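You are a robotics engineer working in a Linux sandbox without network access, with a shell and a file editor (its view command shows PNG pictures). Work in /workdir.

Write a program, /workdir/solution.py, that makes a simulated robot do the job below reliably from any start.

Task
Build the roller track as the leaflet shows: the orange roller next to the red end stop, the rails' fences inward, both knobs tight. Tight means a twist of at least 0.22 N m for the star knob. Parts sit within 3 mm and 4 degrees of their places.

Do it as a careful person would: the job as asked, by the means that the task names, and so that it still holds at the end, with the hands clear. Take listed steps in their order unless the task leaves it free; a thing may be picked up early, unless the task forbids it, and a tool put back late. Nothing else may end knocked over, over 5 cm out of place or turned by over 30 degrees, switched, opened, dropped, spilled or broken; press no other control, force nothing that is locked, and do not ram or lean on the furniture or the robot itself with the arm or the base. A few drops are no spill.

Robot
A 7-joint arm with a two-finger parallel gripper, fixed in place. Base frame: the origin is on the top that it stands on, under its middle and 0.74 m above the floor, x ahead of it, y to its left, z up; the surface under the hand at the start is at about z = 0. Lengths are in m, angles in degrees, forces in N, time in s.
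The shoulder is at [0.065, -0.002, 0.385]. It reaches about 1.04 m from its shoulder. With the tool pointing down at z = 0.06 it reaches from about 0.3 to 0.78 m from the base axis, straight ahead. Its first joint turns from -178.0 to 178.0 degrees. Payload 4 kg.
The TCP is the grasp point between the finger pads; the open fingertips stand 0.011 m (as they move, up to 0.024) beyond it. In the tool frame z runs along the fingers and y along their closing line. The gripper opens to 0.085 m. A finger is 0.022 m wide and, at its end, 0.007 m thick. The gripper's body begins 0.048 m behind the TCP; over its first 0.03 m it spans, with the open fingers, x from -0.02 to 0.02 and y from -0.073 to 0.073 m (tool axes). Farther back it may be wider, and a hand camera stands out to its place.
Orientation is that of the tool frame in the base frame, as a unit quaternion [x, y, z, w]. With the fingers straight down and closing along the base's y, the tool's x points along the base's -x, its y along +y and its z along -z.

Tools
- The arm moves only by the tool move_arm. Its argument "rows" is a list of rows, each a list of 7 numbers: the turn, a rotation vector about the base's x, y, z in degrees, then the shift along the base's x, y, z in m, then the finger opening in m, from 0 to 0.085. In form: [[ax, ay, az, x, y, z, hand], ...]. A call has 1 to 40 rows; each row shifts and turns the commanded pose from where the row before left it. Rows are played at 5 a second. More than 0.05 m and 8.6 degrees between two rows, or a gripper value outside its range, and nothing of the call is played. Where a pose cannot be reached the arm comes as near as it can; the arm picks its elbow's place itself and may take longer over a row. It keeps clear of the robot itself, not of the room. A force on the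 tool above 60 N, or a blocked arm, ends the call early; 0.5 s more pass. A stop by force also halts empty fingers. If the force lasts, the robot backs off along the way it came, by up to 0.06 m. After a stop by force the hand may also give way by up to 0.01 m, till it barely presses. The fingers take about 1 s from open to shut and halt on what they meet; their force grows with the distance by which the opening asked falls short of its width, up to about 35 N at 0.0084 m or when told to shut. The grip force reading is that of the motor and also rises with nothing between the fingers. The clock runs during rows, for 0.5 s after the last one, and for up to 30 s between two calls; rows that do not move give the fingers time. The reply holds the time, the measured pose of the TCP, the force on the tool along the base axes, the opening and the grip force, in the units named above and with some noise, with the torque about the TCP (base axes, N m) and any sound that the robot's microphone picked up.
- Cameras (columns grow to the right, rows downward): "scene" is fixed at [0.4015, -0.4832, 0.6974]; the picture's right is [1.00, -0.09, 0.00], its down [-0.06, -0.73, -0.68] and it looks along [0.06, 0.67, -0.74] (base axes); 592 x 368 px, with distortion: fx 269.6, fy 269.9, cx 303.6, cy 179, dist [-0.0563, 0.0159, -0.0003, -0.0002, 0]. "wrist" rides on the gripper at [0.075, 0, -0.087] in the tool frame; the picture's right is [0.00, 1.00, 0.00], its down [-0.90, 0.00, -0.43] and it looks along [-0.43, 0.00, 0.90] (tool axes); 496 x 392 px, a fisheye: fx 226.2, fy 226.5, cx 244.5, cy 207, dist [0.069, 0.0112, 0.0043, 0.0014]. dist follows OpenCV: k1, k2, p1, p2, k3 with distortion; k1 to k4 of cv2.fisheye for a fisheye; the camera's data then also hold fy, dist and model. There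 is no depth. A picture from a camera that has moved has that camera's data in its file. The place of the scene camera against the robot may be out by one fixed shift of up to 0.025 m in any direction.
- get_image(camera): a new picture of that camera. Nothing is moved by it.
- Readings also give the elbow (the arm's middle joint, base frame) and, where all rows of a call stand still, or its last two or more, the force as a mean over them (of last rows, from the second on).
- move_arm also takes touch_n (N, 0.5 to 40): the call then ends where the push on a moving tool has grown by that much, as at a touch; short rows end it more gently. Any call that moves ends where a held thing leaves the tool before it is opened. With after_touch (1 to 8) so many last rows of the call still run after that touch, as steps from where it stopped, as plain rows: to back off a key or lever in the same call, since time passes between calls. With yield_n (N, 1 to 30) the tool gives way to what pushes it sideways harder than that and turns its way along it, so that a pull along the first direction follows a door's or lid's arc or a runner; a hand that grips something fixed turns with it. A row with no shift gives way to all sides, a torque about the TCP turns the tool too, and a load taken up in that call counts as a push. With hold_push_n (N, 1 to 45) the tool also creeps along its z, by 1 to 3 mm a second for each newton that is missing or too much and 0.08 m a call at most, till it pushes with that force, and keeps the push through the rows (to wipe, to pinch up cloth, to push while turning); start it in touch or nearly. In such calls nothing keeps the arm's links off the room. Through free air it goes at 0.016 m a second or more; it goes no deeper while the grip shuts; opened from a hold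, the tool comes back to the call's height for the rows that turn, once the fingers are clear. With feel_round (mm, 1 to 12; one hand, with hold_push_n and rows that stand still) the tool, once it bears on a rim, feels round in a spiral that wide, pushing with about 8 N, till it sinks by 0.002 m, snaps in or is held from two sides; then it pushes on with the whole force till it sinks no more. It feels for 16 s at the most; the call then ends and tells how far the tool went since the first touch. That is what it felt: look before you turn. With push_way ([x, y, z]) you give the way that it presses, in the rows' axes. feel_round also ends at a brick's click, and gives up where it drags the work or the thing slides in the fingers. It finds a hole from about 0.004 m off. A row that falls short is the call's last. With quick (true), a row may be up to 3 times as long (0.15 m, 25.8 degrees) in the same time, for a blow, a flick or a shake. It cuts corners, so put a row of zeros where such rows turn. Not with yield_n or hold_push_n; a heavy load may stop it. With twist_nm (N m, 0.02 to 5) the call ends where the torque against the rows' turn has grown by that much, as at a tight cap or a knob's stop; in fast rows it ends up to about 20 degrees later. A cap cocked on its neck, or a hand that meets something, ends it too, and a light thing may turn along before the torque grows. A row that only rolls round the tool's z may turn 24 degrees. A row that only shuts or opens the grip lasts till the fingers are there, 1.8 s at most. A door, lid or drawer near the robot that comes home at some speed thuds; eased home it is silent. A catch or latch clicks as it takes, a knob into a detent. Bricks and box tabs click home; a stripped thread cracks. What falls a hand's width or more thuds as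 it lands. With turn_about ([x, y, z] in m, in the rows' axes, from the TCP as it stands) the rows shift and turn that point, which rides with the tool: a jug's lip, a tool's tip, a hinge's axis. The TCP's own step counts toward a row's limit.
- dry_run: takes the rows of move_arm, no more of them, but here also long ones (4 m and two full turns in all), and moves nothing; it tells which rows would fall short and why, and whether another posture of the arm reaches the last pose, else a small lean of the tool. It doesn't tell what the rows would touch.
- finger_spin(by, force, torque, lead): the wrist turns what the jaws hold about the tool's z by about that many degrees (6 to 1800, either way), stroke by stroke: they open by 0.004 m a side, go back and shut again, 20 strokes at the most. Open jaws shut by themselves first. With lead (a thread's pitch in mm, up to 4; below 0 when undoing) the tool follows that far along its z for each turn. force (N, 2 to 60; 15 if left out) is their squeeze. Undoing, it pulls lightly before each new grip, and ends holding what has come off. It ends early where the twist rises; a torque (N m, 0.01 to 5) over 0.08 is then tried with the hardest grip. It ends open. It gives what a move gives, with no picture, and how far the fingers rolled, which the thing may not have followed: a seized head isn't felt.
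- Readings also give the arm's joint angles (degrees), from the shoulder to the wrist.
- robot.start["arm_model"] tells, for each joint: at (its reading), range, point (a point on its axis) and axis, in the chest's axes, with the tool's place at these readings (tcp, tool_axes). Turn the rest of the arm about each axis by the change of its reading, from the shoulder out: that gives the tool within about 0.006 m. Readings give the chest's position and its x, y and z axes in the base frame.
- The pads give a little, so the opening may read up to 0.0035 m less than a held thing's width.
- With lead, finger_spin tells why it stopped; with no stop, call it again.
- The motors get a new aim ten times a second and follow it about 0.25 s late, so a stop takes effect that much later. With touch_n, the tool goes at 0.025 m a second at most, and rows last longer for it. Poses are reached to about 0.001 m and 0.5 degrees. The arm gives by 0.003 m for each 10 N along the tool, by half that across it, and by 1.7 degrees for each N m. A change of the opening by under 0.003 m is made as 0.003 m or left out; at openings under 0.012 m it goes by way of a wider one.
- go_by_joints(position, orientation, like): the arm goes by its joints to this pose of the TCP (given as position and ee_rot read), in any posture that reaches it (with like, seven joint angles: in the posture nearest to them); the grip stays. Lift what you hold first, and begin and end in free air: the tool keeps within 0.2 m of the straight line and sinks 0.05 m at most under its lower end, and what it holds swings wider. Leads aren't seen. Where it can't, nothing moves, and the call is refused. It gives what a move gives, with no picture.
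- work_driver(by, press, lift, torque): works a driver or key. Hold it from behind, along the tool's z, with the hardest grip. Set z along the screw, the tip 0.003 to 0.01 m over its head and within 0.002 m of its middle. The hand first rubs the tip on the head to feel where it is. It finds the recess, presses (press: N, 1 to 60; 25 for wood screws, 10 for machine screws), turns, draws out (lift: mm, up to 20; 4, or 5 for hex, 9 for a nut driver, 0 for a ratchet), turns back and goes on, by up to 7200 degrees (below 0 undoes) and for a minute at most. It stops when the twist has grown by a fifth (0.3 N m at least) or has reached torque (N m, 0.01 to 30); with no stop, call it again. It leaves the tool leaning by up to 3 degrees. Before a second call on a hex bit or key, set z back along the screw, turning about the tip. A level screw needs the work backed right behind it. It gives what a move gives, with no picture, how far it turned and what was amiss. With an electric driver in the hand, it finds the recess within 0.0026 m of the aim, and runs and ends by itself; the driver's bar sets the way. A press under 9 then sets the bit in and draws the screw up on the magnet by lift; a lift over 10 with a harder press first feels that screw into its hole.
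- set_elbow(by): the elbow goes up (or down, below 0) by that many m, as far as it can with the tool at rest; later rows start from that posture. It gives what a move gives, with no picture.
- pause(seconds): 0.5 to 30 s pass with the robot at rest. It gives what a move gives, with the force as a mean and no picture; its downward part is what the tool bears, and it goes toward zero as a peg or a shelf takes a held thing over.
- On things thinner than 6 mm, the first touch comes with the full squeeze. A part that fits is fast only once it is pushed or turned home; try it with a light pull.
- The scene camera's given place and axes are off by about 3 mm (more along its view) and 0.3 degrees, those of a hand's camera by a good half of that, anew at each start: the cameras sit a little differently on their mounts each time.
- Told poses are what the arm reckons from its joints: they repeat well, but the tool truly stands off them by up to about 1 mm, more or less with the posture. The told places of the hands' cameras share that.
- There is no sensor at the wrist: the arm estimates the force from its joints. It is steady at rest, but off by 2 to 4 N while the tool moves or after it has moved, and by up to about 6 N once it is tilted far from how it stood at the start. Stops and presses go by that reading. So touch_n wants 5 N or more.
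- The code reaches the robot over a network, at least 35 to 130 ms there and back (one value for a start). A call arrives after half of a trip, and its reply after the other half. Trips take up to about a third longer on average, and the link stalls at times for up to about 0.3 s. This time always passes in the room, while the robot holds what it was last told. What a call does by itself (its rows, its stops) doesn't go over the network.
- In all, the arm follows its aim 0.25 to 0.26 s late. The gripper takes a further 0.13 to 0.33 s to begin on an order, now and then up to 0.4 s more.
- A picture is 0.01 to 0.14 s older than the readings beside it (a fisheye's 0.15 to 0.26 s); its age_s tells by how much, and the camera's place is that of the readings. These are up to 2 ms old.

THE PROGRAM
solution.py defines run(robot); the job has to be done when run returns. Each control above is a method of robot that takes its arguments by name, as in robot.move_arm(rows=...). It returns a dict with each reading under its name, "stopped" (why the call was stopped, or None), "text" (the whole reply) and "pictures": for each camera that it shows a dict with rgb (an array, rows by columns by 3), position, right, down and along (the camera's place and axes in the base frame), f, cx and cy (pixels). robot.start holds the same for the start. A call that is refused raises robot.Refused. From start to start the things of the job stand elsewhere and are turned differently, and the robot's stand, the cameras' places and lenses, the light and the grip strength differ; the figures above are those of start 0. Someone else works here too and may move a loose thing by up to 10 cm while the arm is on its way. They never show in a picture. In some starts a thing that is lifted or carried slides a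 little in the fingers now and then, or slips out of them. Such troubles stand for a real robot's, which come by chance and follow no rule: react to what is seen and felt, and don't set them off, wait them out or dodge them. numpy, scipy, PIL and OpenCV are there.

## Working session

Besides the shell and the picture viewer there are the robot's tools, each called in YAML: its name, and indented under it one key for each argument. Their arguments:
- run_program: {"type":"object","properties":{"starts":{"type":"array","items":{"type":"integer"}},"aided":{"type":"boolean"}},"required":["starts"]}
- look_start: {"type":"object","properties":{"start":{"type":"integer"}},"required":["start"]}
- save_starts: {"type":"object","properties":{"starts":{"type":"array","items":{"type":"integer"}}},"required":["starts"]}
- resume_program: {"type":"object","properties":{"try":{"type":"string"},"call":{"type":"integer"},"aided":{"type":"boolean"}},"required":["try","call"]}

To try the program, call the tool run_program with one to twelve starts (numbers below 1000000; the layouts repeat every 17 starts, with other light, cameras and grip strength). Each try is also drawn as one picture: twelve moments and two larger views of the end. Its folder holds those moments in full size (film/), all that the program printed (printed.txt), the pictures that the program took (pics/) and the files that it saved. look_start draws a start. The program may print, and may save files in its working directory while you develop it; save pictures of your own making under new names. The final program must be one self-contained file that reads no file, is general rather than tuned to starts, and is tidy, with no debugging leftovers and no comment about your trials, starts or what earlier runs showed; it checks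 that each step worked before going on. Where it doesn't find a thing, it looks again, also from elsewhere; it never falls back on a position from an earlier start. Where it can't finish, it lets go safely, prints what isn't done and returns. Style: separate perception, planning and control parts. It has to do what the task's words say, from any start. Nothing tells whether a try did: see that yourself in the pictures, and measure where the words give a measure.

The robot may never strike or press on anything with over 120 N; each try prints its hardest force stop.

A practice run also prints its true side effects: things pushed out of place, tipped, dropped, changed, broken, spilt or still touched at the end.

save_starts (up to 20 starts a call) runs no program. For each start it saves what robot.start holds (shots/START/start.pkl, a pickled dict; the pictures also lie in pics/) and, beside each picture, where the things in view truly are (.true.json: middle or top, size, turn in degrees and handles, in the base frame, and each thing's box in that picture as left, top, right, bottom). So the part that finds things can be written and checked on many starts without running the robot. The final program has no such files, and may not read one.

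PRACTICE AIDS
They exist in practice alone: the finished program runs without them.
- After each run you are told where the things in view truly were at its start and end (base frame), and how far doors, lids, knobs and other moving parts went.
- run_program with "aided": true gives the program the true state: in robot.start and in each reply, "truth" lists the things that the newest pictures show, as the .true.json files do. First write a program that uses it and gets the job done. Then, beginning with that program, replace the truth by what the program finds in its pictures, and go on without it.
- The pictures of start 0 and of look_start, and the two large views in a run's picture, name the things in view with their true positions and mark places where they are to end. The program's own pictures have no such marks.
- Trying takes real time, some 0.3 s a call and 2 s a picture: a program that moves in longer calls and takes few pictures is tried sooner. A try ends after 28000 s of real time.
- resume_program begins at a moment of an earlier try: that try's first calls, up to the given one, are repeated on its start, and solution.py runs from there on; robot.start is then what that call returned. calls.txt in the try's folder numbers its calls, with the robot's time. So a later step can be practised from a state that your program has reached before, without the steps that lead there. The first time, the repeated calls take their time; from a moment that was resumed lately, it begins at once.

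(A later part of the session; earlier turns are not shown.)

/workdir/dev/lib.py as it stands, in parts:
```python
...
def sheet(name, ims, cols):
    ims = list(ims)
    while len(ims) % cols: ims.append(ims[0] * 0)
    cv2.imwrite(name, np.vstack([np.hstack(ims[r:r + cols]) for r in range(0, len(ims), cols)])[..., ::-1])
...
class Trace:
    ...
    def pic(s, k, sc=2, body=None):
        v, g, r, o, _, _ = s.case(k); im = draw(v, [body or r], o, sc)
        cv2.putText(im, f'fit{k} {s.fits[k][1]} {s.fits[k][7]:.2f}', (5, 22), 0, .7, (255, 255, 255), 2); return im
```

```bash
cd /workdir && sed -n '117,185p' runs/014_start15/trace.txt | sed 's/ J \[[^]]*\]//' | cut -c1-230
```

```text
#106 161.6 take.travel.follow 14  [0.0354, -0.3542, 0.1333] y-54.8 p14.7 r0.2 F [3.2, 2.0, 1.2] T [-0.31, 0.37, 0.1] g 0.022 0.1 miss [ 0.7  0.1 -0.2 -0.2 -0.3 -0.1]
#107 162.7 take.look.shoot.rest 0  [0.0355, -0.3539, 0.1334] y-54.8 p14.7 r0.2 F [3.1, 1.8, 1.0] T [-0.25, 0.34, 0.14] g 0.022 0.0
    fit60 v30 confirm.refit rail s0.92 n193 moved [-0.05 -0.11  0.19  0.03 -0.03 -0.1 ] at [  33.7 -317.     0.4] -54.7
#109 164.0 take.follow 2  [0.0249, -0.3404, 0.071] y-54.8 p15.0 r0.1 F [2.0, 1.4, 0.2] T [-0.32, 0.19, 0.14] g 0.022 0.1 miss [-0.   0.3 -0.2  0.   0.   0.1]
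#110 165.1 take.look.shoot.rest 0  [0.0246, -0.3402, 0.071] y-54.8 p14.9 r0.2 F [1.9, 1.6, 0.4] T [-0.37, 0.17, 0.12] g 0.022 0.2
    fit61 v31 confirm.refit rail s0.09 n161 moved [ 0.18 -9.36 -0.   -0.   -0.    1.37] at [  26.2 -322.6    0.4] -53.4
PRINT Setback: the rail is not where it was seen
#112 166.3 let_go 2  [0.0248, -0.3408, 0.131] y-54.7 p14.8 r0.1 F [2.2, 0.4, -3.1] T [-0.05, 0.36, 0.06] g 0.022 0.1 miss [ 0.2 -0.6 -0.  -0.1  0.1  0. ]
#113 169.4 survey.travel.follow 12  [0.0937, -0.3801, 0.3206] y-85.3 p-14.7 r0.3 F [1.7, 1.4, -1.0] T [-0.27, 0.42, -0.03] g 0.0848 0.1 miss [ 0.5 -1.   0.3  0.4 -0.2 -0.3]
#114 170.5 survey.shoot.rest 0  [0.0938, -0.38, 0.3205] y-85.3 p-14.9 r0.3 F [1.6, 1.6, -1.0] T [-0.29, 0.41, -0.03] g 0.0848 0.0
#116 173.9 survey.travel.follow 13  [0.3287, -0.2684, 0.3199] y-45.1 p-15.2 r-0.3 F [-0.4, 1.3, -1.7] T [-0.31, -0.2, -0.02] g 0.0848 0.1 miss [-0.4  0.7 -0.4 -0.3  0.2 -0.1]
#117 175.0 survey.shoot.rest 0  [0.3284, -0.2687, 0.3198] y-45.1 p-15.1 r-0.2 F [-0.5, 1.3, -1.8] T [-0.32, -0.22, -0.02] g 0.0848 0.2
#119 178.2 survey.travel.follow 12  [0.4385, -0.0331, 0.3202] y-5.0 p-15.2 r0.3 F [0.7, 0.4, -1.0] T [-0.19, -0.07, 0.02] g 0.0848 0.0 miss [-0.6  0.  -0.1  0.2 -0.1 -0.1]
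#120 179.3 survey.shoot.rest 0  [0.4385, -0.0334, 0.3201] y-5.2 p-15.2 r0.3 F [0.7, 0.4, -1.1] T [-0.18, -0.07, 0.03] g 0.0848 0.0
#122 182.7 survey.travel.follow 13  [0.3715, 0.2173, 0.32] y35.2 p-15.1 r-0.2 F [0.5, -1.2, -2.3] T [0.2, -0.18, 0.05] g 0.0848 0.2 miss [-0.2 -1.  -0.3 -0.2 -0.2  0.2]
#123 183.8 survey.shoot.rest 0  [0.3714, 0.2173, 0.32] y35.1 p-15.2 r-0.1 F [0.6, -1.0, -2.1] T [0.17, -0.17, 0.04] g 0.0848 0.1
#125 186.9 survey.travel.follow 12  [0.1586, 0.3671, 0.3202] y75.1 p-15.0 r0.3 F [4.8, -0.5, -1.0] T [0.07, 0.68, 0.12] g 0.0848 0.0 miss [ 0.1 -0.5 -0.1 -0.   0.3  0.1]
#126 188.1 survey.shoot.rest 0  [0.1589, 0.3671, 0.3202] y75.1 p-15.0 r0.3 F [4.7, -0.4, -0.9] T [0.07, 0.66, 0.11] g 0.0848 0.0
    fit62 v33 take_stock.locate_frame frame s0.86 n528 moved [-0.45  0.1   0.67 -0.05  0.02  0.11] at [ 304.3 -161.6    0.1] -134.7
    stock 2.7s [('frame', 0.304, -0.162, 0.0, -135), ('leaflet', 0.385, -0.393, -0.001, -44), ('rail', 0.133, -0.301, -0.0, -43), ('rail', -0.054, -0.278, 0.0, -55), ('knob', 0.097, -0.616, -0.0, 4), ('knob', -0.103, -0.353, 0.0, 
#128 204.2 take.travel.follow 40  [0.0765, -0.3298, 0.3206] y-40.0 p11.3 r0.3 F [2.9, 0.7, -2.6] T [-0.14, 0.51, 0.03] g 0.022 0.1
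#129 207.2 take.travel.follow 10  [-0.0529, -0.3129, 0.1334] y-54.9 p14.8 r0.2 F [2.2, 2.0, 0.1] T [-0.46, 0.33, 0.23] g 0.022 0.1 miss [ 0.2  2.2 -0.1 -0.  -0.2 -0.1]
#130 208.3 take.look.shoot.rest 0  [-0.0531, -0.313, 0.1338] y-54.9 p14.7 r0.1 F [2.3, 2.0, 0.3] T [-0.46, 0.34, 0.23] g 0.022 0.0
    fit73 v37 confirm.refit rail s0.96 n193 moved [-0.33 -0.52  0.43  0.03 -0.03 -0.13] at [ -54.4 -277.8    0.4] -55.0
#132 209.6 take.follow 2  [-0.0632, -0.3017, 0.0712] y-55.0 p14.7 r0.2 F [1.9, 1.4, 0.7] T [-0.37, 0.21, 0.24] g 0.022 0.1 miss [ 0.2 -0.9  0.2 -0.1 -0.2 -0.1]
#133 210.7 take.look.shoot.rest 0  [-0.0635, -0.3012, 0.0712] y-54.9 p14.7 r0.1 F [2.2, 1.4, 0.7] T [-0.3, 0.18, 0.28] g 0.022 0.2
    fit74 v38 confirm.refit rail s0.97 n373 moved [-0.21 -0.01 -0.15  0.01  0.    0.02] at [ -54.5 -277.6    0.3] -54.9
#135 212.9 take.feel_to 1 ['touch_n'] [-0.0681, -0.2941, 0.0372] y-55.0 p15.2 r0.0 F [3.7, 0.1, 0.2] T [-0.05, 0.46, 0.39] g 0.022 0.0 miss [ 0.5 -0.2 -0.1  0.2  0.3 -0.2]
#136 214.4 take.set_opening 1  [-0.0682, -0.2941, 0.0373] y-55.0 p15.2 r-0.1 F [3.4, 0.0, 0.3] T [-0.09, 0.43, 0.36] g 0.0027 38.4 miss [ 0.4 -0.2 -0.   0.1  0.4 -0.1]
#137 215.2 take.follow 1  [-0.0683, -0.2947, 0.0828] y-54.9 p15.3 r-0.2 F [3.1, 2.2, -2.7] T [-0.31, 0.53, 0.02] g 0.0027 38.2 miss [-0.1 -0.6  0.5  0.1  0.1  0.1]
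#138 221.1 aim.travel.follow 25  [0.2826, -0.1329, 0.1327] y45.3 p15.5 r0.1 F [1.7, 1.2, -1.8] T [-0.31, 0.21, 0.14] g 0.0027 38.3 miss [ 0.  -0.8 -0.4 -0.2  0.2 -0. ]
#139 222.2 put.aim.look.shoot.rest 0  [0.2827, -0.1329, 0.1323] y45.2 p15.6 r0.2 F [1.6, 1.5, -1.5] T [-0.34, 0.19, 0.15] g 0.0027 38.5
    fit75 v39 aim.locate_frame frame s0.90 n377 moved [-0.17 -0.23 -1.13 -0.02 -0.12 -0.23] at [ 304.2 -161.3   -1. ] -134.9
    fit76 v39 aim.fit_held rail s0.86 n111 moved [ 0.1   0.58  0.71  0.51 -0.1   0.03] at [ 263.9 -121.    95.9] 45.3
    fit77 v39 aim.fit_held rail s0.85 n191 moved [0.15 0.47 1.06 0.37 1.33 0.07] at [ 264.  -121.    96.3] 45.4
#141 224.9 put.lay_rail.follow 3  [0.2514, -0.1019, 0.1136] y45.2 p15.3 r-0.3 F [0.9, 0.5, -2.1] T [-0.14, 0.17, -0.04] g 0.0027 38.0 miss [ 0.9 -0.8  0.   0.1 -0.1  0.1]
#142 225.7 put.lay_rail.follow 1  [0.25, -0.1006, 0.1028] y45.2 p15.3 r-0.3 F [2.9, -0.3, -0.2] T [-0.14, 0.29, 0.09] g 0.0027 38.3 miss [-0.5  0.5  0.2  0.1 -0.1  0.1]
#143 227.6 put.lay_rail.feel_to 1 ['touch_n'] [0.2502, -0.1008, 0.083] y44.9 p15.5 r-0.3 F [2.3, 0.0, 0.6] T [0.15, 0.16, 0.13] g 0.0027 38.2 stopped in row 1: touch miss [-0.3  0.3  2.4  0.   0.  -0.1]
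#144 228.8 put.leave.set_opening 1  [0.2511, -0.1011, 0.0831] y44.9 p15.6 r-0.3 F [2.2, -0.2, -0.8] T [-0.19, 0.33, 0.08] g 0.014 0.1 miss [ 0.9 -0.3  0.1 -0.   0.1 -0. ]
#145 229.9 put.leave.follow 2  [0.2647, -0.0881, 0.1508] y44.9 p15.6 r-0.5 F [2.2, 0.5, -1.8] T [-0.25, 0.36, -0.09] g 0.014 0.1 miss [ 0.7 -0.6  0.3 -0.2 -0.2  0. ]
#146 231.0 put.leave.look.shoot.rest 0  [0.2647, -0.0881, 0.1503] y44.8 p15.7 r-0.3 F [2.4, 0.7, -1.3] T [-0.23, 0.37, -0.1] g 0.014 0.1
    fit78 v40 inspect.locate_frame frame s0.88 n335 moved [ 0.65  0.24 -0.64  0.06  0.02  0.16] at [ 303.9 -161.9   -1.6] -134.7
    fit79 v40 leave.inspect rail s0.89 n160 moved [ 0.06 -0.59  1.58  0.87  1.44  0.41] at [232.1 -89.3  48. ] 45.4
PRINT Setback: the right rail lies off its seat
#148 232.4 let_go 1  [0.2646, -0.0879, 0.1612] y44.9 p15.5 r-0.3 F [3.3, 0.4, -2.3] T [-0.16, 0.5, -0.15] g 0.014 0.0 miss [-0.1  0.2  0.9  0.1 -0.1  0.1]
#149 236.3 take.travel.follow 3  [0.2819, -0.0717, 0.1819] y45.1 p13.4 r0.9 F [2.6, -1.3, -0.6] T [0.12, 0.28, 0.02] g 0.022 0.1 miss [-0.1  0.2  0.7 -0.1 -0.1 -0.2]
#150 237.5 take.look.shoot.rest 0  [0.2818, -0.0717, 0.1819] y45.1 p13.5 r1.0 F [2.8, -1.4, -0.6] T [0.13, 0.31, 0.0] g 0.022 0.0
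    fit80 v41 confirm.refit rail s0.88 n161 moved [ 0.24  0.12  0.36  0.03 -0.01 -0.03] at [232.2 -89.1  48.4] 45.4
#152 239.1 take.follow 2  [0.2711, -0.0815, 0.1179] y45.6 p13.6 r1.1 F [3.7, 0.2, 0.6] T [-0.19, 0.55, 0.04] g 0.022 0.0 miss [ 0.3  0.2 -0.7 -0.1  0.1  0.4]
#153 240.2 take.look.shoot.rest 0  [0.2713, -0.0817, 0.1181] y45.6 p13.6 r1.1 F [3.6, 0.0, 0.7] T [-0.17, 0.54, 0.04] g 0.022 0.1
    fit81 v42 confirm.refit rail s0.88 n370 moved [-0.08 -0.61 -0.44  0.01  0.02  0.19] at [232.6 -89.6  47.9] 45.6
#155 242.6 take.feel_to 1 ['touch_n'] [0.2645, -0.0869, 0.0837] y45.6 p13.6 r1.1 F [3.5, 1.6, 0.8] T [-0.31, 0.53, 0.0] g 0.022 0.1 miss [-0.5  0.4 -0.  -0.   0.2  0.1]
#156 244.2 take.set_opening 1  [0.2646, -0.0875, 0.0836] y45.0 p13.7 r1.2 F [3.4, 2.1, 0.3] T [-0.31, 0.42, 0.01] g 0.0027 37.9 miss [-0.4 -0.2 -0.1 -0.   0.3 -0.5]
#157 245.8 take.follow 1  [0.2634, -0.0873, 0.1285] y44.8 p13.6 r1.1 F [2.1, 1.1, -2.9] T [-0.23, 0.28, -0.13] g 0.0027 38.2 miss [-1.2  0.2 -0.1  0.  -0.1 -0.1]
#158 247.4 aim.travel.follow 4  [0.2951, -0.1202, 0.1314] y45.2 p12.3 r0.0 F [1.8, -0.2, -0.6] T [0.02, 0.31, -0.01] g 0.0027 38.2 miss [ 0.5 -0.1  0.4 -0.1  0.  -0. ]
#159 248.6 put.aim.look.shoot.rest 0  [0.295, -0.12, 0.1313] y45.2 p12.3 r0.0 F [1.9, -0.3, -0.5] T [0.04, 0.33, -0.02] g 0.0027 38.2
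    fit82 v43 aim.locate_frame frame s0.88 n415 moved [-0.08 -0.35  1.04 -0.01 -0.11 -0.1 ] at [ 303.7 -161.6   -0.6] -134.8
    fit83 v43 aim.fit_held rail s0.91 n178 moved [ 0.11  0.26 -0.63  0.28 -0.19  0.19] at [ 263.4 -121.1   94.1] 45.4
    fit84 v43 aim.fit_held rail s0.93 n182 moved [ 0.12  0.37 -1.91  0.33 -1.2   0.13] at [ 263.4 -121.    92.8] 45.3
#161 251.3 put.lay_rail.follow 3  [0.2635, -0.0891, 0.115] y45.2 p12.3 r0.0 F [0.8, 1.7, -1.4] T [-0.27, 0.14, 0.19] g 0.0027 38.5 miss [ 0.6 -0.5  0.4  0.3  0.1  0.2]
#162 252.1 put.lay_rail.follow 1  [0.2627, -0.0884, 0.1036] y44.6 p12.9 r-0.2 F [1.7, 0.6, -1.1] T [-0.21, 0.15, 0.08] g 0.0027 37.7 miss [-0.2  0.2 -0.  -0.3  0.3 -0.3]
#163 254.0 put.lay_rail.feel_to 1 ['touch_n'] [0.2629, -0.0885, 0.0837] y45.1 p12.7 r-0.3 F [1.6, 0.8, -1.0] T [-0.04, 0.0, 0.11] g 0.0027 38.1 stopped in row 1: touch miss [-0.   0.1  2.1 -0.3  0.1  0.2]
#164 255.2 put.leave.set_opening 1  [0.2627, -0.0886, 0.0837] y45.0 p12.1 r-0.7 F [2.3, 0.1, -0.1] T [-0.14, 0.38, 0.11] g 0.014 0.1 miss [-0.2 -0.1 -0.   0.2 -0.7 -0.1]
#165 256.2 put.leave.follow 2  [0.2724, -0.0778, 0.1524] y45.2 p11.6 r-0.9 F [0.8, -0.1, -3.7] T [-0.21, 0.24, -0.01] g 0.014 0.1 miss [ 0.  -0.2  0.2  0.2 -0.5  0.2]
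#166 257.4 put.leave.look.shoot.rest 0  [0.2726, -0.0778, 0.152] y45.1 p11.6 r-0.8 F [0.8, 0.0, -3.1] T [-0.22, 0.23, 0.02] g 0.014 0.0
    fit85 v44 inspect.locate_frame frame s0.92 n333 moved [-0.37  0.54 -0.65  0.05 -0.01  0.16] at [ 304.4 -161.8   -1.3] -134.7
    fit86 v44 leave.inspect rail s0.90 n163 moved [-0.27 -0.15  1.2   1.18  0.9   0.06] at [231.2 -90.1  47.7] 45.4
PRINT Setback: the right rail lies off its seat
#168 259.1 let_go 1  [0.2727, -0.0777, 0.1603] y45.1 p11.5 r-0.8 F [0.0, -0.4, -2.2] T [-0.25, 0.13, -0.07] g 0.014 0.1 miss [ 0.1  0.1  0.3  0.  -0.1  0. ]
```

```bash
cd /workdir && cat > dev/v1.py <<'E'
from lib import *
t=Trace('014_start15'); u=Trace('014_start5'); w=Trace('014_start4')
sheet('m1.png',[t.pic(79),t.pic(93),u.pic(76),w.pic(224)],2)
E
PYTHONPATH=dev python3 dev/v1.py; ls runs/014_start15 runs/014_start15/film | head -40
```

```text
runs/014_start15:
calls.txt
film
film.png
pics
printed.txt
solution.py
trace.pkl
trace.txt

runs/014_start15/film:
00_0s.png
01_19s.png
02_54s.png
03_70s.png
04_87s.png
05_104s.png
06_129s.png
07_156s.png
08_184s.png
09_228s.png
10_269s.png
11_308s.pngTraceback (most recent call last):
  File "/workdir/dev/v1.py", line 1, in <module>
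    from lib import *
  File "/workdir/dev/lib.py", line 2, in <module>
    for _f in sorted(glob.glob('/workdir/src/[1-9]*.py')): exec(compile(open(_f).read(), _f, 'exec'))
                                                           ~~~~^^^^^^^^^^^^^^^^^^^^^^^^^^^^^^^^^^^^^^
  File "/workdir/src/1_models.py", line 11, in <module>
    import cv2
ModuleNotFoundError: No module named 'cv2'
```

View /workdir/m1.png

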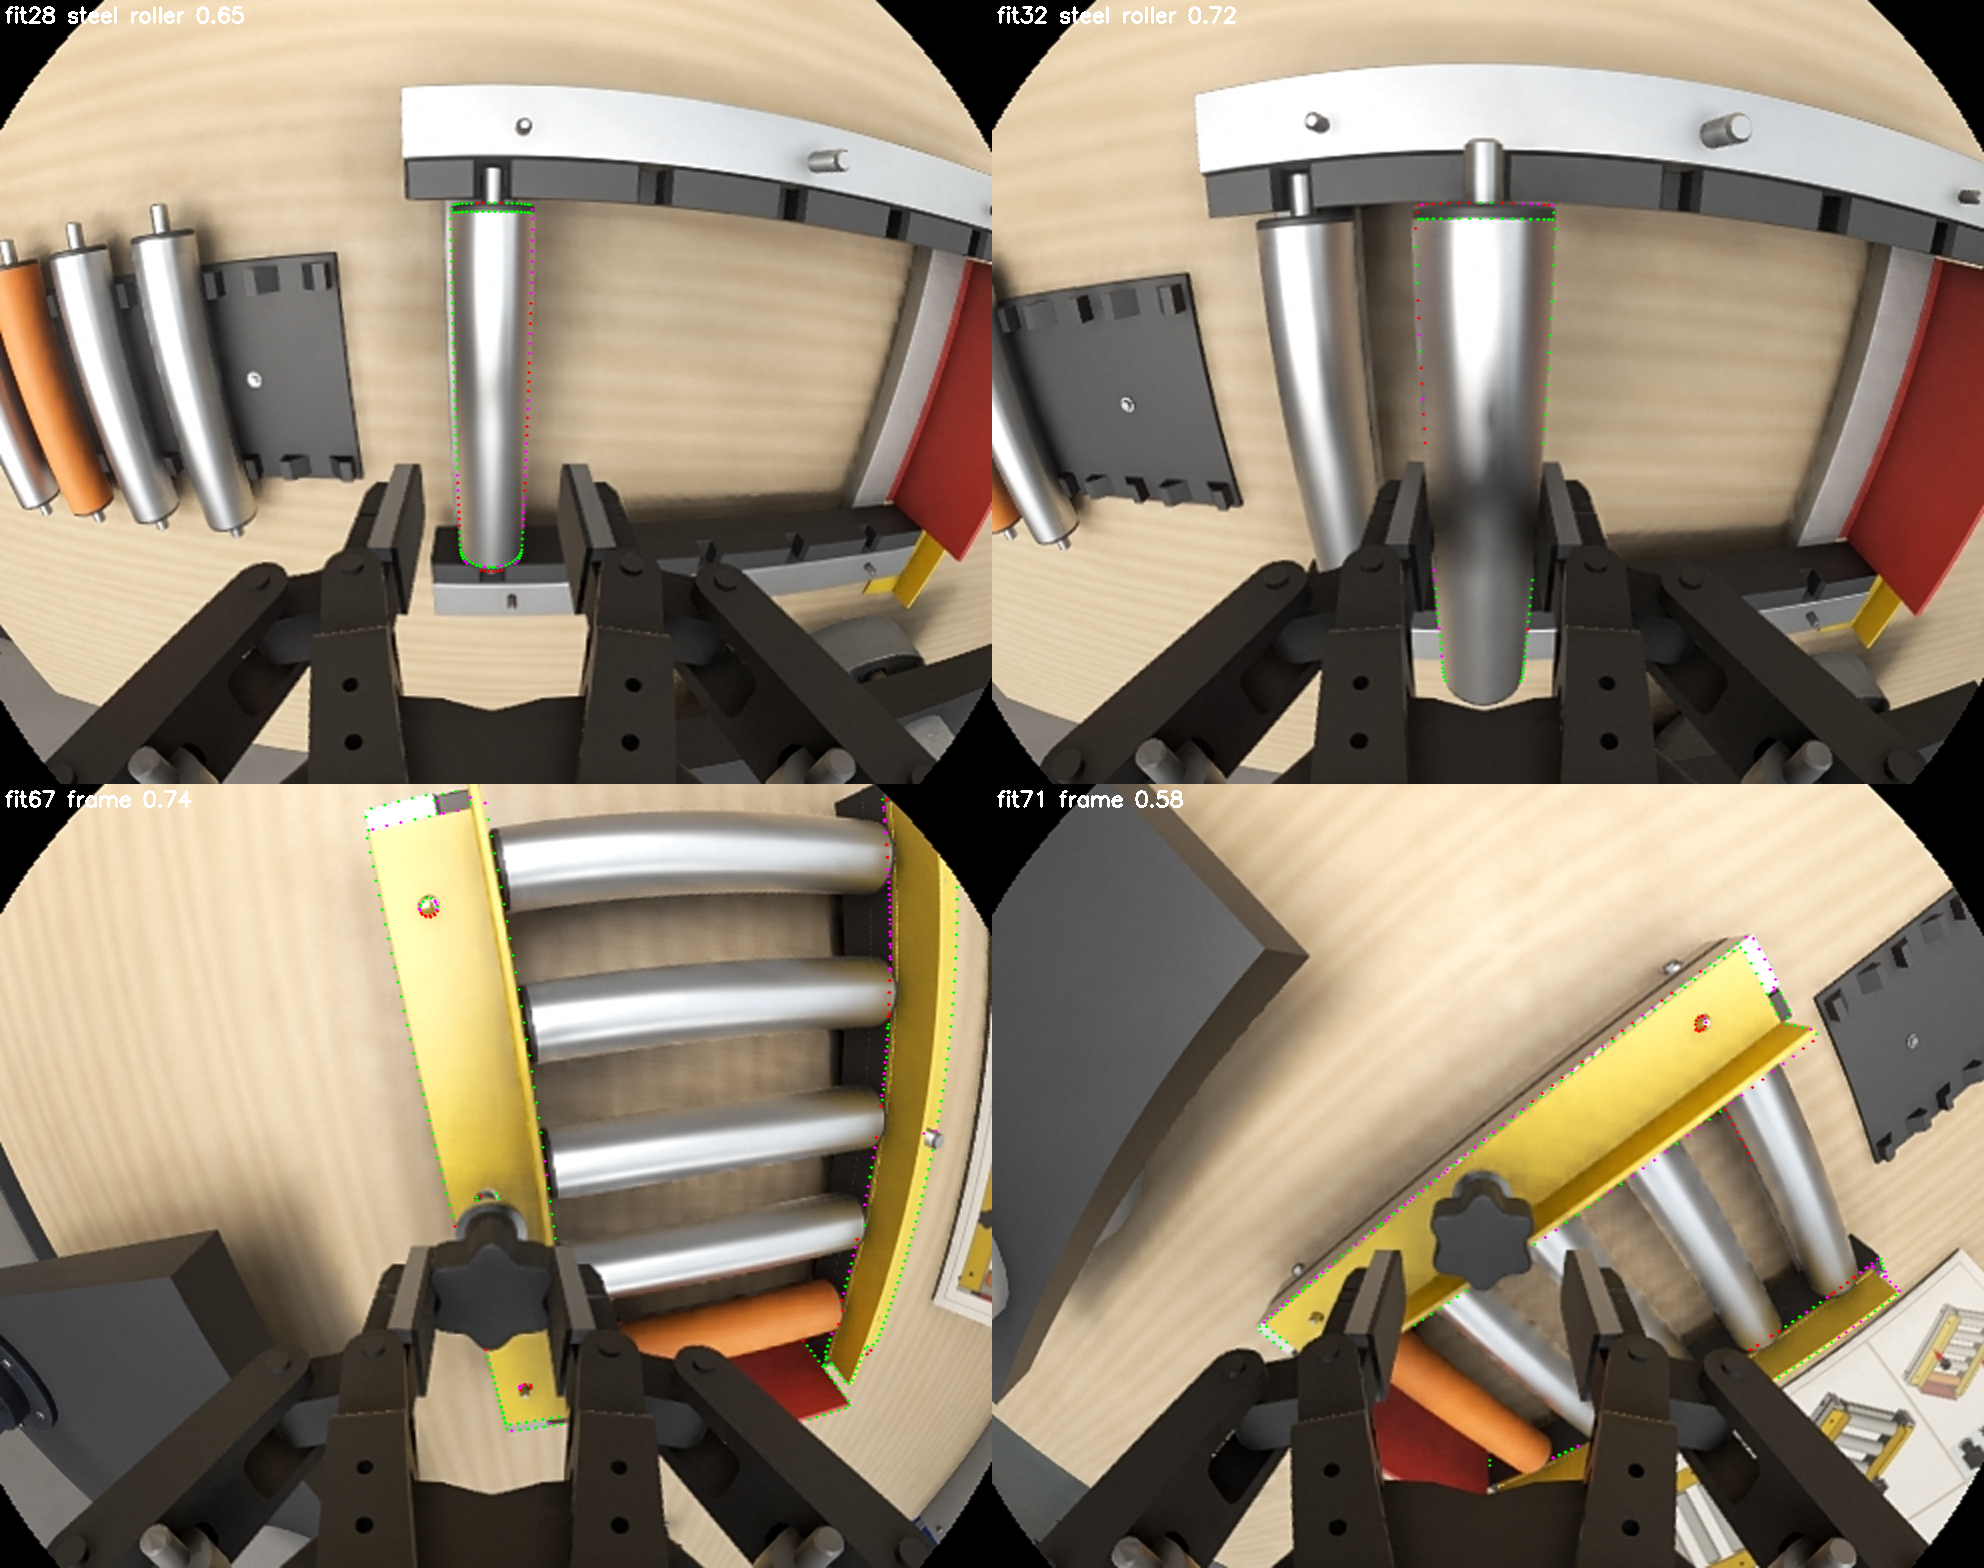

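```bash
cd /workdir && python3 dev/v1.py
```

```text
(no output)
```

View /workdir/m1.png

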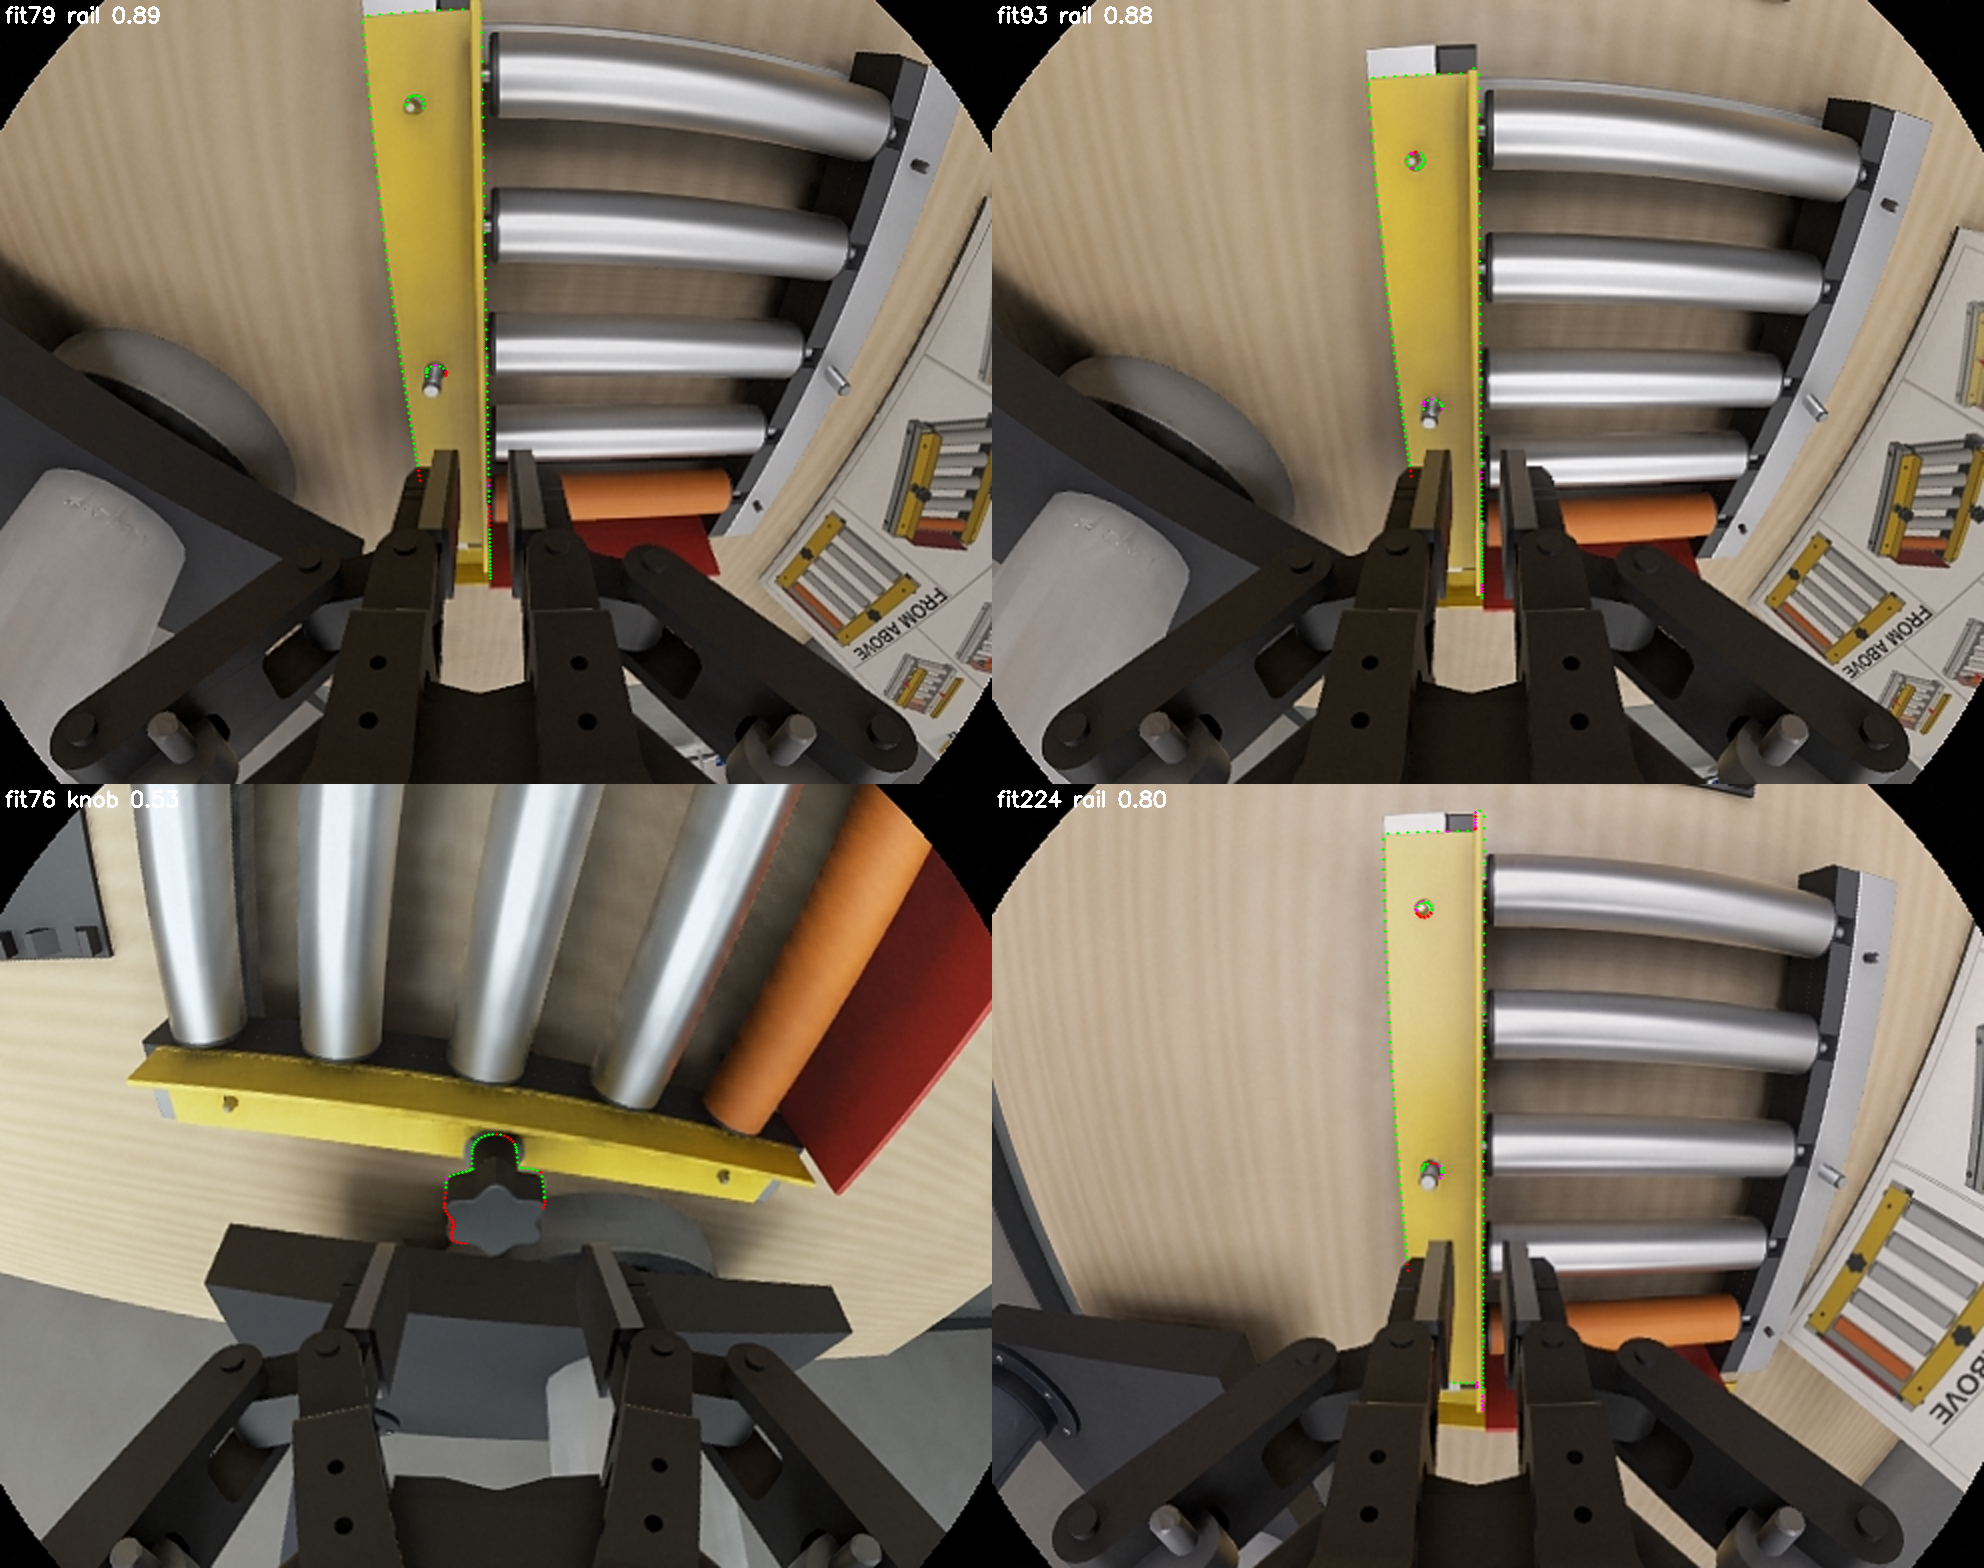

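```bash
cd /workdir && sed -n '163,186p;225,245p;345,420p' runs/014_start5/trace.txt | sed 's/ J \[[^]]*\]//' | grep -v "survey\|shoot.rest" | cut -c1-215
```

```text
#146 225.8 take.travel.follow 22  [0.4326, -0.3634, 0.145] y-19.8 p21.1 r0.3 F [-1.5, -0.6, 1.0] T [0.15, -0.25, -0.14] g 0.0499 0.1 miss [-0.6 -0.3  0.3  0.3  0.1 -0.1]
    fit70 v38 confirm.refit knob s0.91 n103 moved [-0.66 -0.07 -0.22  0.    0.   -0.64] at [ 393.3 -348.4   -0.2] -20.4
#149 228.1 take.follow 2  [0.4109, -0.3546, 0.0846] y-20.3 p21.0 r-0.3 F [-0.3, 0.3, 1.5] T [0.1, -0.17, -0.19] g 0.0499 0.1 miss [ 0.7  0.4  0.6 -0.2  0.1 -0.1]
    fit71 v39 confirm.refit knob s0.94 n101 moved [-0.82 -0.31 -0.02  0.    0.01  0.06] at [ 392.4 -348.4   -0.2] -20.3
#152 231.4 take.feel_to 1 ['touch_n'] [0.3968, -0.3504, 0.0509] y-20.3 p21.1 r-0.3 F [1.5, 1.4, 2.3] T [-0.11, 0.0, 0.13] g 0.0499 0.1 miss [-1.1  0.3 -0.2 -0.2  0.2 -0. ]
#153 233.0 take.set_opening 1  [0.3976, -0.3505, 0.0515] y-20.3 p20.9 r0.1 F [-0.1, 3.4, 2.3] T [-0.48, -0.17, 0.08] g 0.0324 34.9 miss [-0.3  0.2  0.4  0.1 -0.2  0. ]
#154 234.2 take.follow 2  [0.3967, -0.3503, 0.0967] y-20.2 p21.0 r0.0 F [0.8, -1.2, 0.9] T [0.21, 0.08, -0.22] g 0.0324 35.3 miss [-0.9  0.2  0.2 -0.1  0.1  0.1]
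#155 240.3 aim.travel.follow 27  [0.1812, 0.1056, 0.1294] y70.1 p20.6 r0.4 F [-1.0, -1.8, 3.9] T [0.5, -0.19, 0.1] g 0.0324 35.1 miss [-0.2 -0.5  0.1  0.4  0.3 -0.2]
    fit72 v40 aim.locate_frame frame s0.64 n306 moved [-1.91 -0.85  0.37  0.01  0.53  0.12] at [280.4 102.4   1. ] -90.1
    fit73 v40 aim.fit_held knob s0.91 n65 moved [ 0.88  0.04 -1.21 -0.03  0.05 -0.01] at [179.8 101.4  76.6] 70.0
    fit74 v40 aim.fit_held knob s0.92 n64 moved [ 0.03  0.04 -1.85 -0.03  0.39  0.08] at [179.5 100.6  76. ] 70.0
#158 243.2 put.start_knob.follow 1  [0.1803, 0.1067, 0.1221] y70.9 p21.1 r-0.1 F [-1.8, -2.2, 3.7] T [0.52, -0.3, 0.19] g 0.0324 35.3 miss [ 0.6 -0.2 -0.  -0.3 -0.  -0. ]
#159 244.3 put.start_knob.feel_to 1 ['touch_n'] [0.18, 0.1074, 0.1167] y71.0 p21.1 r0.0 F [-0.7, 0.7, 4.1] T [0.11, -0.25, 0.18] g 0.0324 34.9 stopped in row 1: touch miss [ 0.3  0.5  7.1 -0.2  0.1  0.1]
#160 248.3 put.start_knob 3 ['feel_round', 'hold_push_n'] [0.1787, 0.106, 0.11] y70.9 p21.4 r-0.0 F [0.1, -1.9, 7.5] T [0.47, -0.2, 0.09] g 0.0324 34.4 the tool went since the first touch: [-0.0013, -0.0011, -0.0065
#161 250.8 put.start_knob 9 ['hold_push_n'] [0.1823, 0.1018, 0.1098] y10.7 p21.4 r0.0 F [-2.3, 0.2, 5.0] T [-0.21, -0.29, -0.06] g 0.0324 34.8 miss [ 0.1 -0.6 -0.2  0.1  0.  -0.2]
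#162 252.2 put.leave.set_opening 1  [0.1814, 0.1023, 0.1087] y10.7 p21.4 r0.0 F [-1.3, 0.1, 0.6] T [0.11, -0.25, 0.01] g 0.0492 0.1 miss [-0.9  0.5 -1.1  0.   0.   0. ]
#163 253.0 put.leave.follow 1  [0.1929, 0.1048, 0.1404] y10.7 p21.3 r0.0 F [-0.8, 0.4, 1.8] T [0.04, -0.16, -0.14] g 0.0492 0.1 miss [-1.   0.1 -0.9  0.  -0.1  0. ]
    fit75 v41 inspect.locate_frame frame s0.80 n245 moved [ 1.18 -0.62 -1.39  0.04  0.01  0.04] at [279.8 101.2  -0.4] -90.1
    fit76 v41 leave.inspect knob s0.53 n74 moved [-0.58  0.44 -1.11  0.68  0.57  4.99] at [176.7 101.   55.6] 15.7
PRINT Setback: the right knob is not to be seen in its seat
    fit110 v72 confirm.refit knob s0.89 n102 moved [-0.55  0.68 -0.17  0.   -0.    0.77] at [ 249.  -331.9   -0.2] 38.0
#215 341.7 take.follow 2  [0.2513, -0.3479, 0.084] y-82.0 p18.1 r-0.2 F [-1.7, 1.7, -0.2] T [-0.17, -0.16, -0.07] g 0.0504 0.0 miss [ 0.4 -0.   0.2  0.1  0.2  0. ]
    fit111 v73 confirm.refit knob s0.90 n102 moved [-0.19  0.25  0.02  0.   -0.01 -0.11] at [ 248.7 -331.8   -0.1] 37.9
#218 345.0 take.feel_to 1 ['touch_n'] [0.2483, -0.3372, 0.0501] y-82.0 p18.0 r0.2 F [-0.8, 1.0, 2.6] T [-0.13, -0.02, 0.04] g 0.0504 0.1 miss [-1.  -0.2 -0.9  0.1 -0.2  0.1]
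#219 346.9 take.set_opening 1  [0.2484, -0.3375, 0.0505] y-82.0 p17.8 r0.2 F [-0.8, 0.9, 2.8] T [-0.1, -0.01, 0.04] g 0.0324 34.8 miss [-0.9 -0.5 -0.5 -0.  -0.2  0.1]
#220 347.7 take.follow 1  [0.2479, -0.3375, 0.0957] y-82.0 p17.8 r0.2 F [0.0, -0.3, -0.2] T [0.02, 0.12, -0.28] g 0.0324 35.1 miss [-0.5  0.   0.2  0.   0.   0. ]
#221 355.0 aim.travel.follow 33  [0.1825, 0.1059, 0.1372] y70.1 p18.8 r-0.5 F [2.4, 1.5, 30.9] T [-0.57, -0.05, 0.17] g 0.0324 34.3 miss [-0.8 -1.6  7.1 -1.  -0.1 -0.1]
    fit112 v74 aim.locate_frame frame s0.56 n337 moved [-5.47 -4.1  -0.66 -0.01  0.08 -0.39] at [279.2 107.2   1.8] -90.7
    fit113 v74 aim.fit_held knob s0.08 n61 moved [-0.89  0.05  0.31  0.01 -0.04  0.01] at [180.7  99.4  86.7] 70.0
    fit114 v74 aim.fit_held knob s0.80 n56 moved [-0.62  0.03  8.17 -0.03 -0.75 -0.12] at [180.8  99.7  94.6] 69.9
#224 358.0 put.start_knob.follow 1  [0.1803, 0.1116, 0.1168] y72.8 p18.6 r0.4 F [-0.4, 0.1, 5.4] T [0.21, -0.32, 0.2] g 0.0324 34.9 stops so far: 1, the hardest at 60 N stopped in row 1: the force on the tool passed
#225 359.6 put.start_knob.follow.rest 0  [0.1803, 0.1116, 0.1168] y72.8 p18.6 r0.4 F [-1.3, -0.5, 4.5] T [0.21, -0.3, 0.23] g 0.0324 34.6 stops so far: 1, the hardest at 60 N
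PRINT Setback: the arm was held up on its way
#226 366.9 let_go.travel.follow 33  [0.2485, -0.3367, 0.0951] y-82.0 p17.8 r0.1 F [-0.1, 0.8, 2.5] T [-0.19, 0.02, -0.06] g 0.0315 34.7 stops so far: 1, the hardest at 60 N miss [-0.3  0.5 -0.7 -0.3  0.1  0.1]
#227 369.3 let_go.feel_to 1 ['touch_n'] [0.2487, -0.3374, 0.0511] y-82.1 p18.2 r0.4 F [-1.9, 1.0, 1.8] T [-0.18, -0.25, -0.03] g 0.0315 34.7 stops so far: 1, the hardest at 60 N miss [-0.1 -0.2  0.3  0.2 -0.1 -0.1]
#228 370.7 let_go.set_opening 1  [0.2487, -0.3374, 0.0512] y-82.1 p18.2 r0.4 F [-1.6, 1.0, 2.1] T [-0.18, -0.21, -0.03] g 0.0504 0.1 stops so far: 1, the hardest at 60 N miss [-0.1 -0.2  0.4  0.2 -0.1 -0.1]
#229 371.8 let_go 2  [0.2483, -0.3379, 0.1122] y-82.0 p18.0 r0.4 F [0.0, -0.4, -0.3] T [0.12, 0.12, -0.21] g 0.0504 0.0 stops so far: 1, the hardest at 60 N miss [-0.4 -0.5  1.  -0.2 -0.   0.1]
    fit193 v139 confirm.refit knob s0.89 n102 moved [-0.02  0.28 -0.02 -0.   -0.01 -0.13] at [ 248.7 -329.2   -0.1] 39.2
#346 592.9 take.feel_to 1 ['touch_n'] [0.249, -0.3356, 0.0511] y-80.7 p21.1 r0.1 F [-2.0, 1.9, 0.6] T [-0.22, -0.2, -0.12] g 0.0504 0.0 stops so far: 2, the hardest at 60 N miss [-0.3 -0.2 -0.   0.  -0.1  0. ]
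#347 594.5 take.set_opening 1  [0.249, -0.3356, 0.0512] y-80.7 p21.1 r0.1 F [-2.1, 1.9, 1.0] T [-0.2, -0.19, -0.12] g 0.0324 34.9 stops so far: 2, the hardest at 60 N miss [-0.3 -0.2  0.1  0.  -0.1  0. ]
#348 595.5 take.follow 2  [0.2487, -0.3357, 0.0965] y-80.7 p21.2 r0.3 F [0.7, 1.6, -0.6] T [-0.1, 0.11, -0.06] g 0.0324 34.4 stops so far: 2, the hardest at 60 N miss [-0.3 -0.1  0.3  0.2 -0.1 -0. ]
#349 603.1 aim.travel.follow 34  [0.1774, 0.1091, 0.1411] y72.4 p21.6 r-0.5 F [2.7, -0.1, 34.9] T [-0.07, 0.02, 0.07] g 0.0324 34.7 stops so far: 2, the hardest at 60 N miss [-1.2 -1.6  8.  -0.6 -0.3  0.3]
    fit194 v140 aim.locate_frame frame s0.67 n326 moved [-5.77 -4.02 -1.96 -0.01  0.33 -0.01] at [274.3 109.5   2.8] -90.6
    fit195 v140 aim.fit_held knob s0.18 n60 moved [-1.18  0.23  0.43 -0.04 -0.02  0.  ] at [175.9 101.9  90.3] 72.3
    fit196 v140 aim.fit_held knob s0.89 n55 moved [-0.84  0.11  4.81 -0.07  0.08 -0.1 ] at [176.1 102.2  94.7] 72.2
#352 605.8 put.start_knob.follow 1  [0.1756, 0.1133, 0.1179] y74.5 p21.0 r0.0 F [4.6, -4.0, 36.8] T [-0.1, -0.39, 0.22] g 0.032 34.9 stops so far: 2, the hardest at 60 N miss [ 2.  -3.6  0.6  0.1 -0.1 -0.2]
#353 606.9 put.start_knob.feel_to 1 ['touch_n'] [0.1758, 0.1142, 0.1181] y74.4 p20.6 r0.1 F [-0.3, 2.7, 1.6] T [-0.26, -0.21, 0.17] g 0.032 35.4 stops so far: 2, the hardest at 60 N stopped in row 1: touch miss [ 2.
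#354 624.1 put.start_knob 3 ['feel_round', 'hold_push_n'] [0.1758, 0.1153, 0.1174] y73.6 p20.6 r-0.0 F [0.9, -1.3, 7.9] T [0.13, -0.06, 0.1] g 0.032 34.4 the tool went since the first touch: [0.0001, 0.0008, 0.0001]
#355 624.9 put.follow 1  [0.1724, 0.1182, 0.1265] y75.8 p20.9 r0.7 F [-1.1, 2.4, 1.0] T [-0.24, -0.2, 0.1] g 0.032 34.7 stops so far: 2, the hardest at 60 N miss [-1.2  1.3 -1.8  0.3  0.6  1.1]
#356 626.2 aim.travel.follow 3  [0.1738, 0.1167, 0.1269] y74.9 p20.8 r-0.0 F [0.3, -0.4, 3.1] T [0.24, -0.04, 0.03] g 0.032 35.1 stops so far: 2, the hardest at 60 N miss [ 0.2 -0.2  0.6  0.2 -0.2  0.2]
    fit197 v141 aim.locate_frame frame s0.77 n311 moved [ 2.9   0.77 -2.05  0.36  0.08  0.11] at [275.  106.6   0.8] -90.5
    fit198 v141 aim.fit_held knob s0.02 n61 moved [ 0.53  0.11 -0.18 -0.02  0.01 -0.  ] at [172.4 110.8  80. ] 74.6
    fit199 v141 aim.fit_held knob s0.03 n61 moved [ 1.14  0.14 -0.89 -0.04  0.18 -0.  ] at [172.5 111.4  79.3] 74.6
PRINT Setback: the knob does not sit in the fingers as it should
#359 635.6 let_go.travel.follow 34  [0.2493, -0.3347, 0.0957] y-80.7 p20.9 r-0.1 F [-2.1, 1.1, 0.8] T [-0.18, -0.27, -0.26] g 0.032 34.5 stops so far: 2, the hardest at 60 N miss [-0.4  0.2 -0.6 -0.1  0.2 -0. ]
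#360 638.0 let_go.feel_to 1 ['touch_n'] [0.2492, -0.3343, 0.0513] y-80.7 p20.8 r0.3 F [-2.3, 1.4, 0.6] T [-0.19, -0.22, -0.13] g 0.032 34.8 stops so far: 2, the hardest at 60 N miss [-0.5  0.6  0.  -0.1 -0.3  0.1]
#361 639.2 let_go.set_opening 1  [0.2491, -0.3342, 0.0513] y-80.7 p20.8 r0.3 F [-2.2, 1.4, 0.9] T [-0.19, -0.21, -0.13] g 0.0504 0.0 stops so far: 2, the hardest at 60 N miss [-0.6  0.7  0.  -0.1 -0.3  0.1]
#362 640.2 let_go 2  [0.2492, -0.3342, 0.1126] y-80.6 p20.6 r0.4 F [-0.2, 1.0, -0.8] T [-0.08, -0.03, -0.23] g 0.0504 0.1 stops so far: 2, the hardest at 60 N miss [ 0.1 -0.   1.3 -0.2 -0.1  0.1]
    fit200 v145 take_stock.locate_frame frame s0.75 n513 moved [ 2.76  2.98  3.52 -0.22  0.07 -0.17] at [278.  103.8   4.3] -90.7
    stock 2.2s [('frame', 0.278, 0.104, 0.004, -91), ('leaflet', 0.458, 0.191, 0.002, -4), ('knob', 0.25, -0.327, 0.0, -20), ('steel roller', 0.279, 0.224, 0.042, -1), ('steel roller', 0.279, 0.168, 0.042, -1), ('st
    fit213 v149 take_stock.locate_frame frame s0.54 n497 moved [ 1.2   1.91  0.04 -0.29 -0.14 -0.23] at [279.9 102.6   4.3] -90.9
    stock 2.7s [('frame', 0.278, 0.104, 0.004, -91), ('leaflet', 0.458, 0.191, 0.002, -4), ('knob', 0.25, -0.327, -0.0, -20), ('steel roller', 0.279, 0.224, 0.042, -1), ('steel roller', 0.279, 0.168, 0.042, -1), ('s
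    fit229 v159 take_stock.locate_frame frame s0.54 n497 moved [ 1.2   1.91  0.04 -0.29 -0.14 -0.23] at [279.9 102.6   4.3] -90.9
    stock 6.4s [('frame', 0.278, 0.104, 0.004, -91), ('leaflet', 0.458, 0.191, 0.002, -4), ('knob', 0.25, -0.327, -0.0, 38), ('steel roller', 0.279, 0.224, 0.042, -1), ('steel roller', 0.279, 0.168, 0.042, -1), ('st
#408 730.4 take.travel.follow 40  [0.4252, -0.1959, 0.3201] y-43.2 p14.3 r0.2 F [-0.9, 2.1, -0.1] T [-0.18, -0.05, -0.18] g 0.0504 0.1 stops so far: 2, the hardest at 60 N
#409 733.5 take.travel.follow 13  [0.2554, -0.3688, 0.1443] y-81.8 p21.0 r-0.1 F [0.3, 2.3, 1.8] T [-0.33, 0.02, -0.12] g 0.0504 0.1 stops so far: 2, the hardest at 60 N miss [-0.6 -0.6 -0.4  0.   0.   0.2]
    fit245 v172 confirm.refit knob s0.91 n106 moved [-0.85  0.31 -0.24  0.   -0.    1.35] at [ 249.  -327.5   -0.2] 39.3
#412 735.8 take.follow 2  [0.2521, -0.3459, 0.0842] y-80.7 p21.3 r-0.2 F [0.4, 1.0, 0.5] T [-0.11, 0.1, -0.08] g 0.0504 0.0 stops so far: 2, the hardest at 60 N miss [ 0.4  0.1  0.3  0.2  0.2 -0. ]
    fit246 v173 confirm.refit knob s0.89 n102 moved [ 0.16  0.69 -0.06 -0.   -0.01 -0.15] at [ 248.7 -326.9   -0.3] 39.1
#415 739.2 take.feel_to 1 ['touch_n'] [0.249, -0.3326, 0.0509] y-80.6 p21.0 r0.2 F [-1.8, 2.3, 2.9] T [-0.3, -0.3, 0.02] g 0.0504 0.0 stops so far: 2, the hardest at 60 N miss [-0.5  0.4 -0.1  0.1 -0.3  0.2]
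#416 741.1 take.set_opening 1  [0.2492, -0.3326, 0.051] y-80.8 p21.0 r0.1 F [-1.5, 2.6, 3.6] T [-0.3, -0.26, 0.03] g 0.0324 34.9 stops so far: 2, the hardest at 60 N miss [-0.3  0.4  0.   0.1 -0.2  0. ]
#417 742.1 take.follow 2  [0.2489, -0.333, 0.0956] y-80.8 p21.0 r0.1 F [0.3, 2.3, -0.7] T [-0.2, 0.06, -0.1] g 0.0324 34.9 stops so far: 2, the hardest at 60 N miss [-0.3 -0.4 -0.4  0.   0.   0. ]
#418 745.8 aim.travel.follow 34  [0.3326, -0.0567, 0.1624] y-13.4 p20.9 r-0.1 F [-0.7, -0.5, -0.6] T [0.2, -0.28, -0.05] g 0.0 12.8 heard: thud stops so far: 2, the hardest at 60 N stopped in row 16: the held thing 
PRINT Setback: the knob slipped out of the fingers
#419 747.2 let_go.set_opening 1  [0.3322, -0.0567, 0.1624] y-13.4 p20.9 r-0.1 F [-2.4, -1.5, 1.3] T [0.35, -0.67, -0.27] g 0.012 0.0 stops so far: 2, the hardest at 60 N miss [-0.4  0.   0.   0.   0.   0. ]
#420 748.0 let_go 1  [0.3322, -0.0567, 0.1624] y-13.4 p20.9 r-0.1 F [-2.3, -1.6, 1.2] T [0.35, -0.66, -0.28] g 0.012 0.0 stops so far: 2, the hardest at 60 N miss [0. 0. 0. 0. 0. 0.]
PRINT Stopped: the knob slipped out of the fingers
PRINT Not done: right knob not fitted, left knob not fitted
real time 846.7733798027039 cpu 80.759290744
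```

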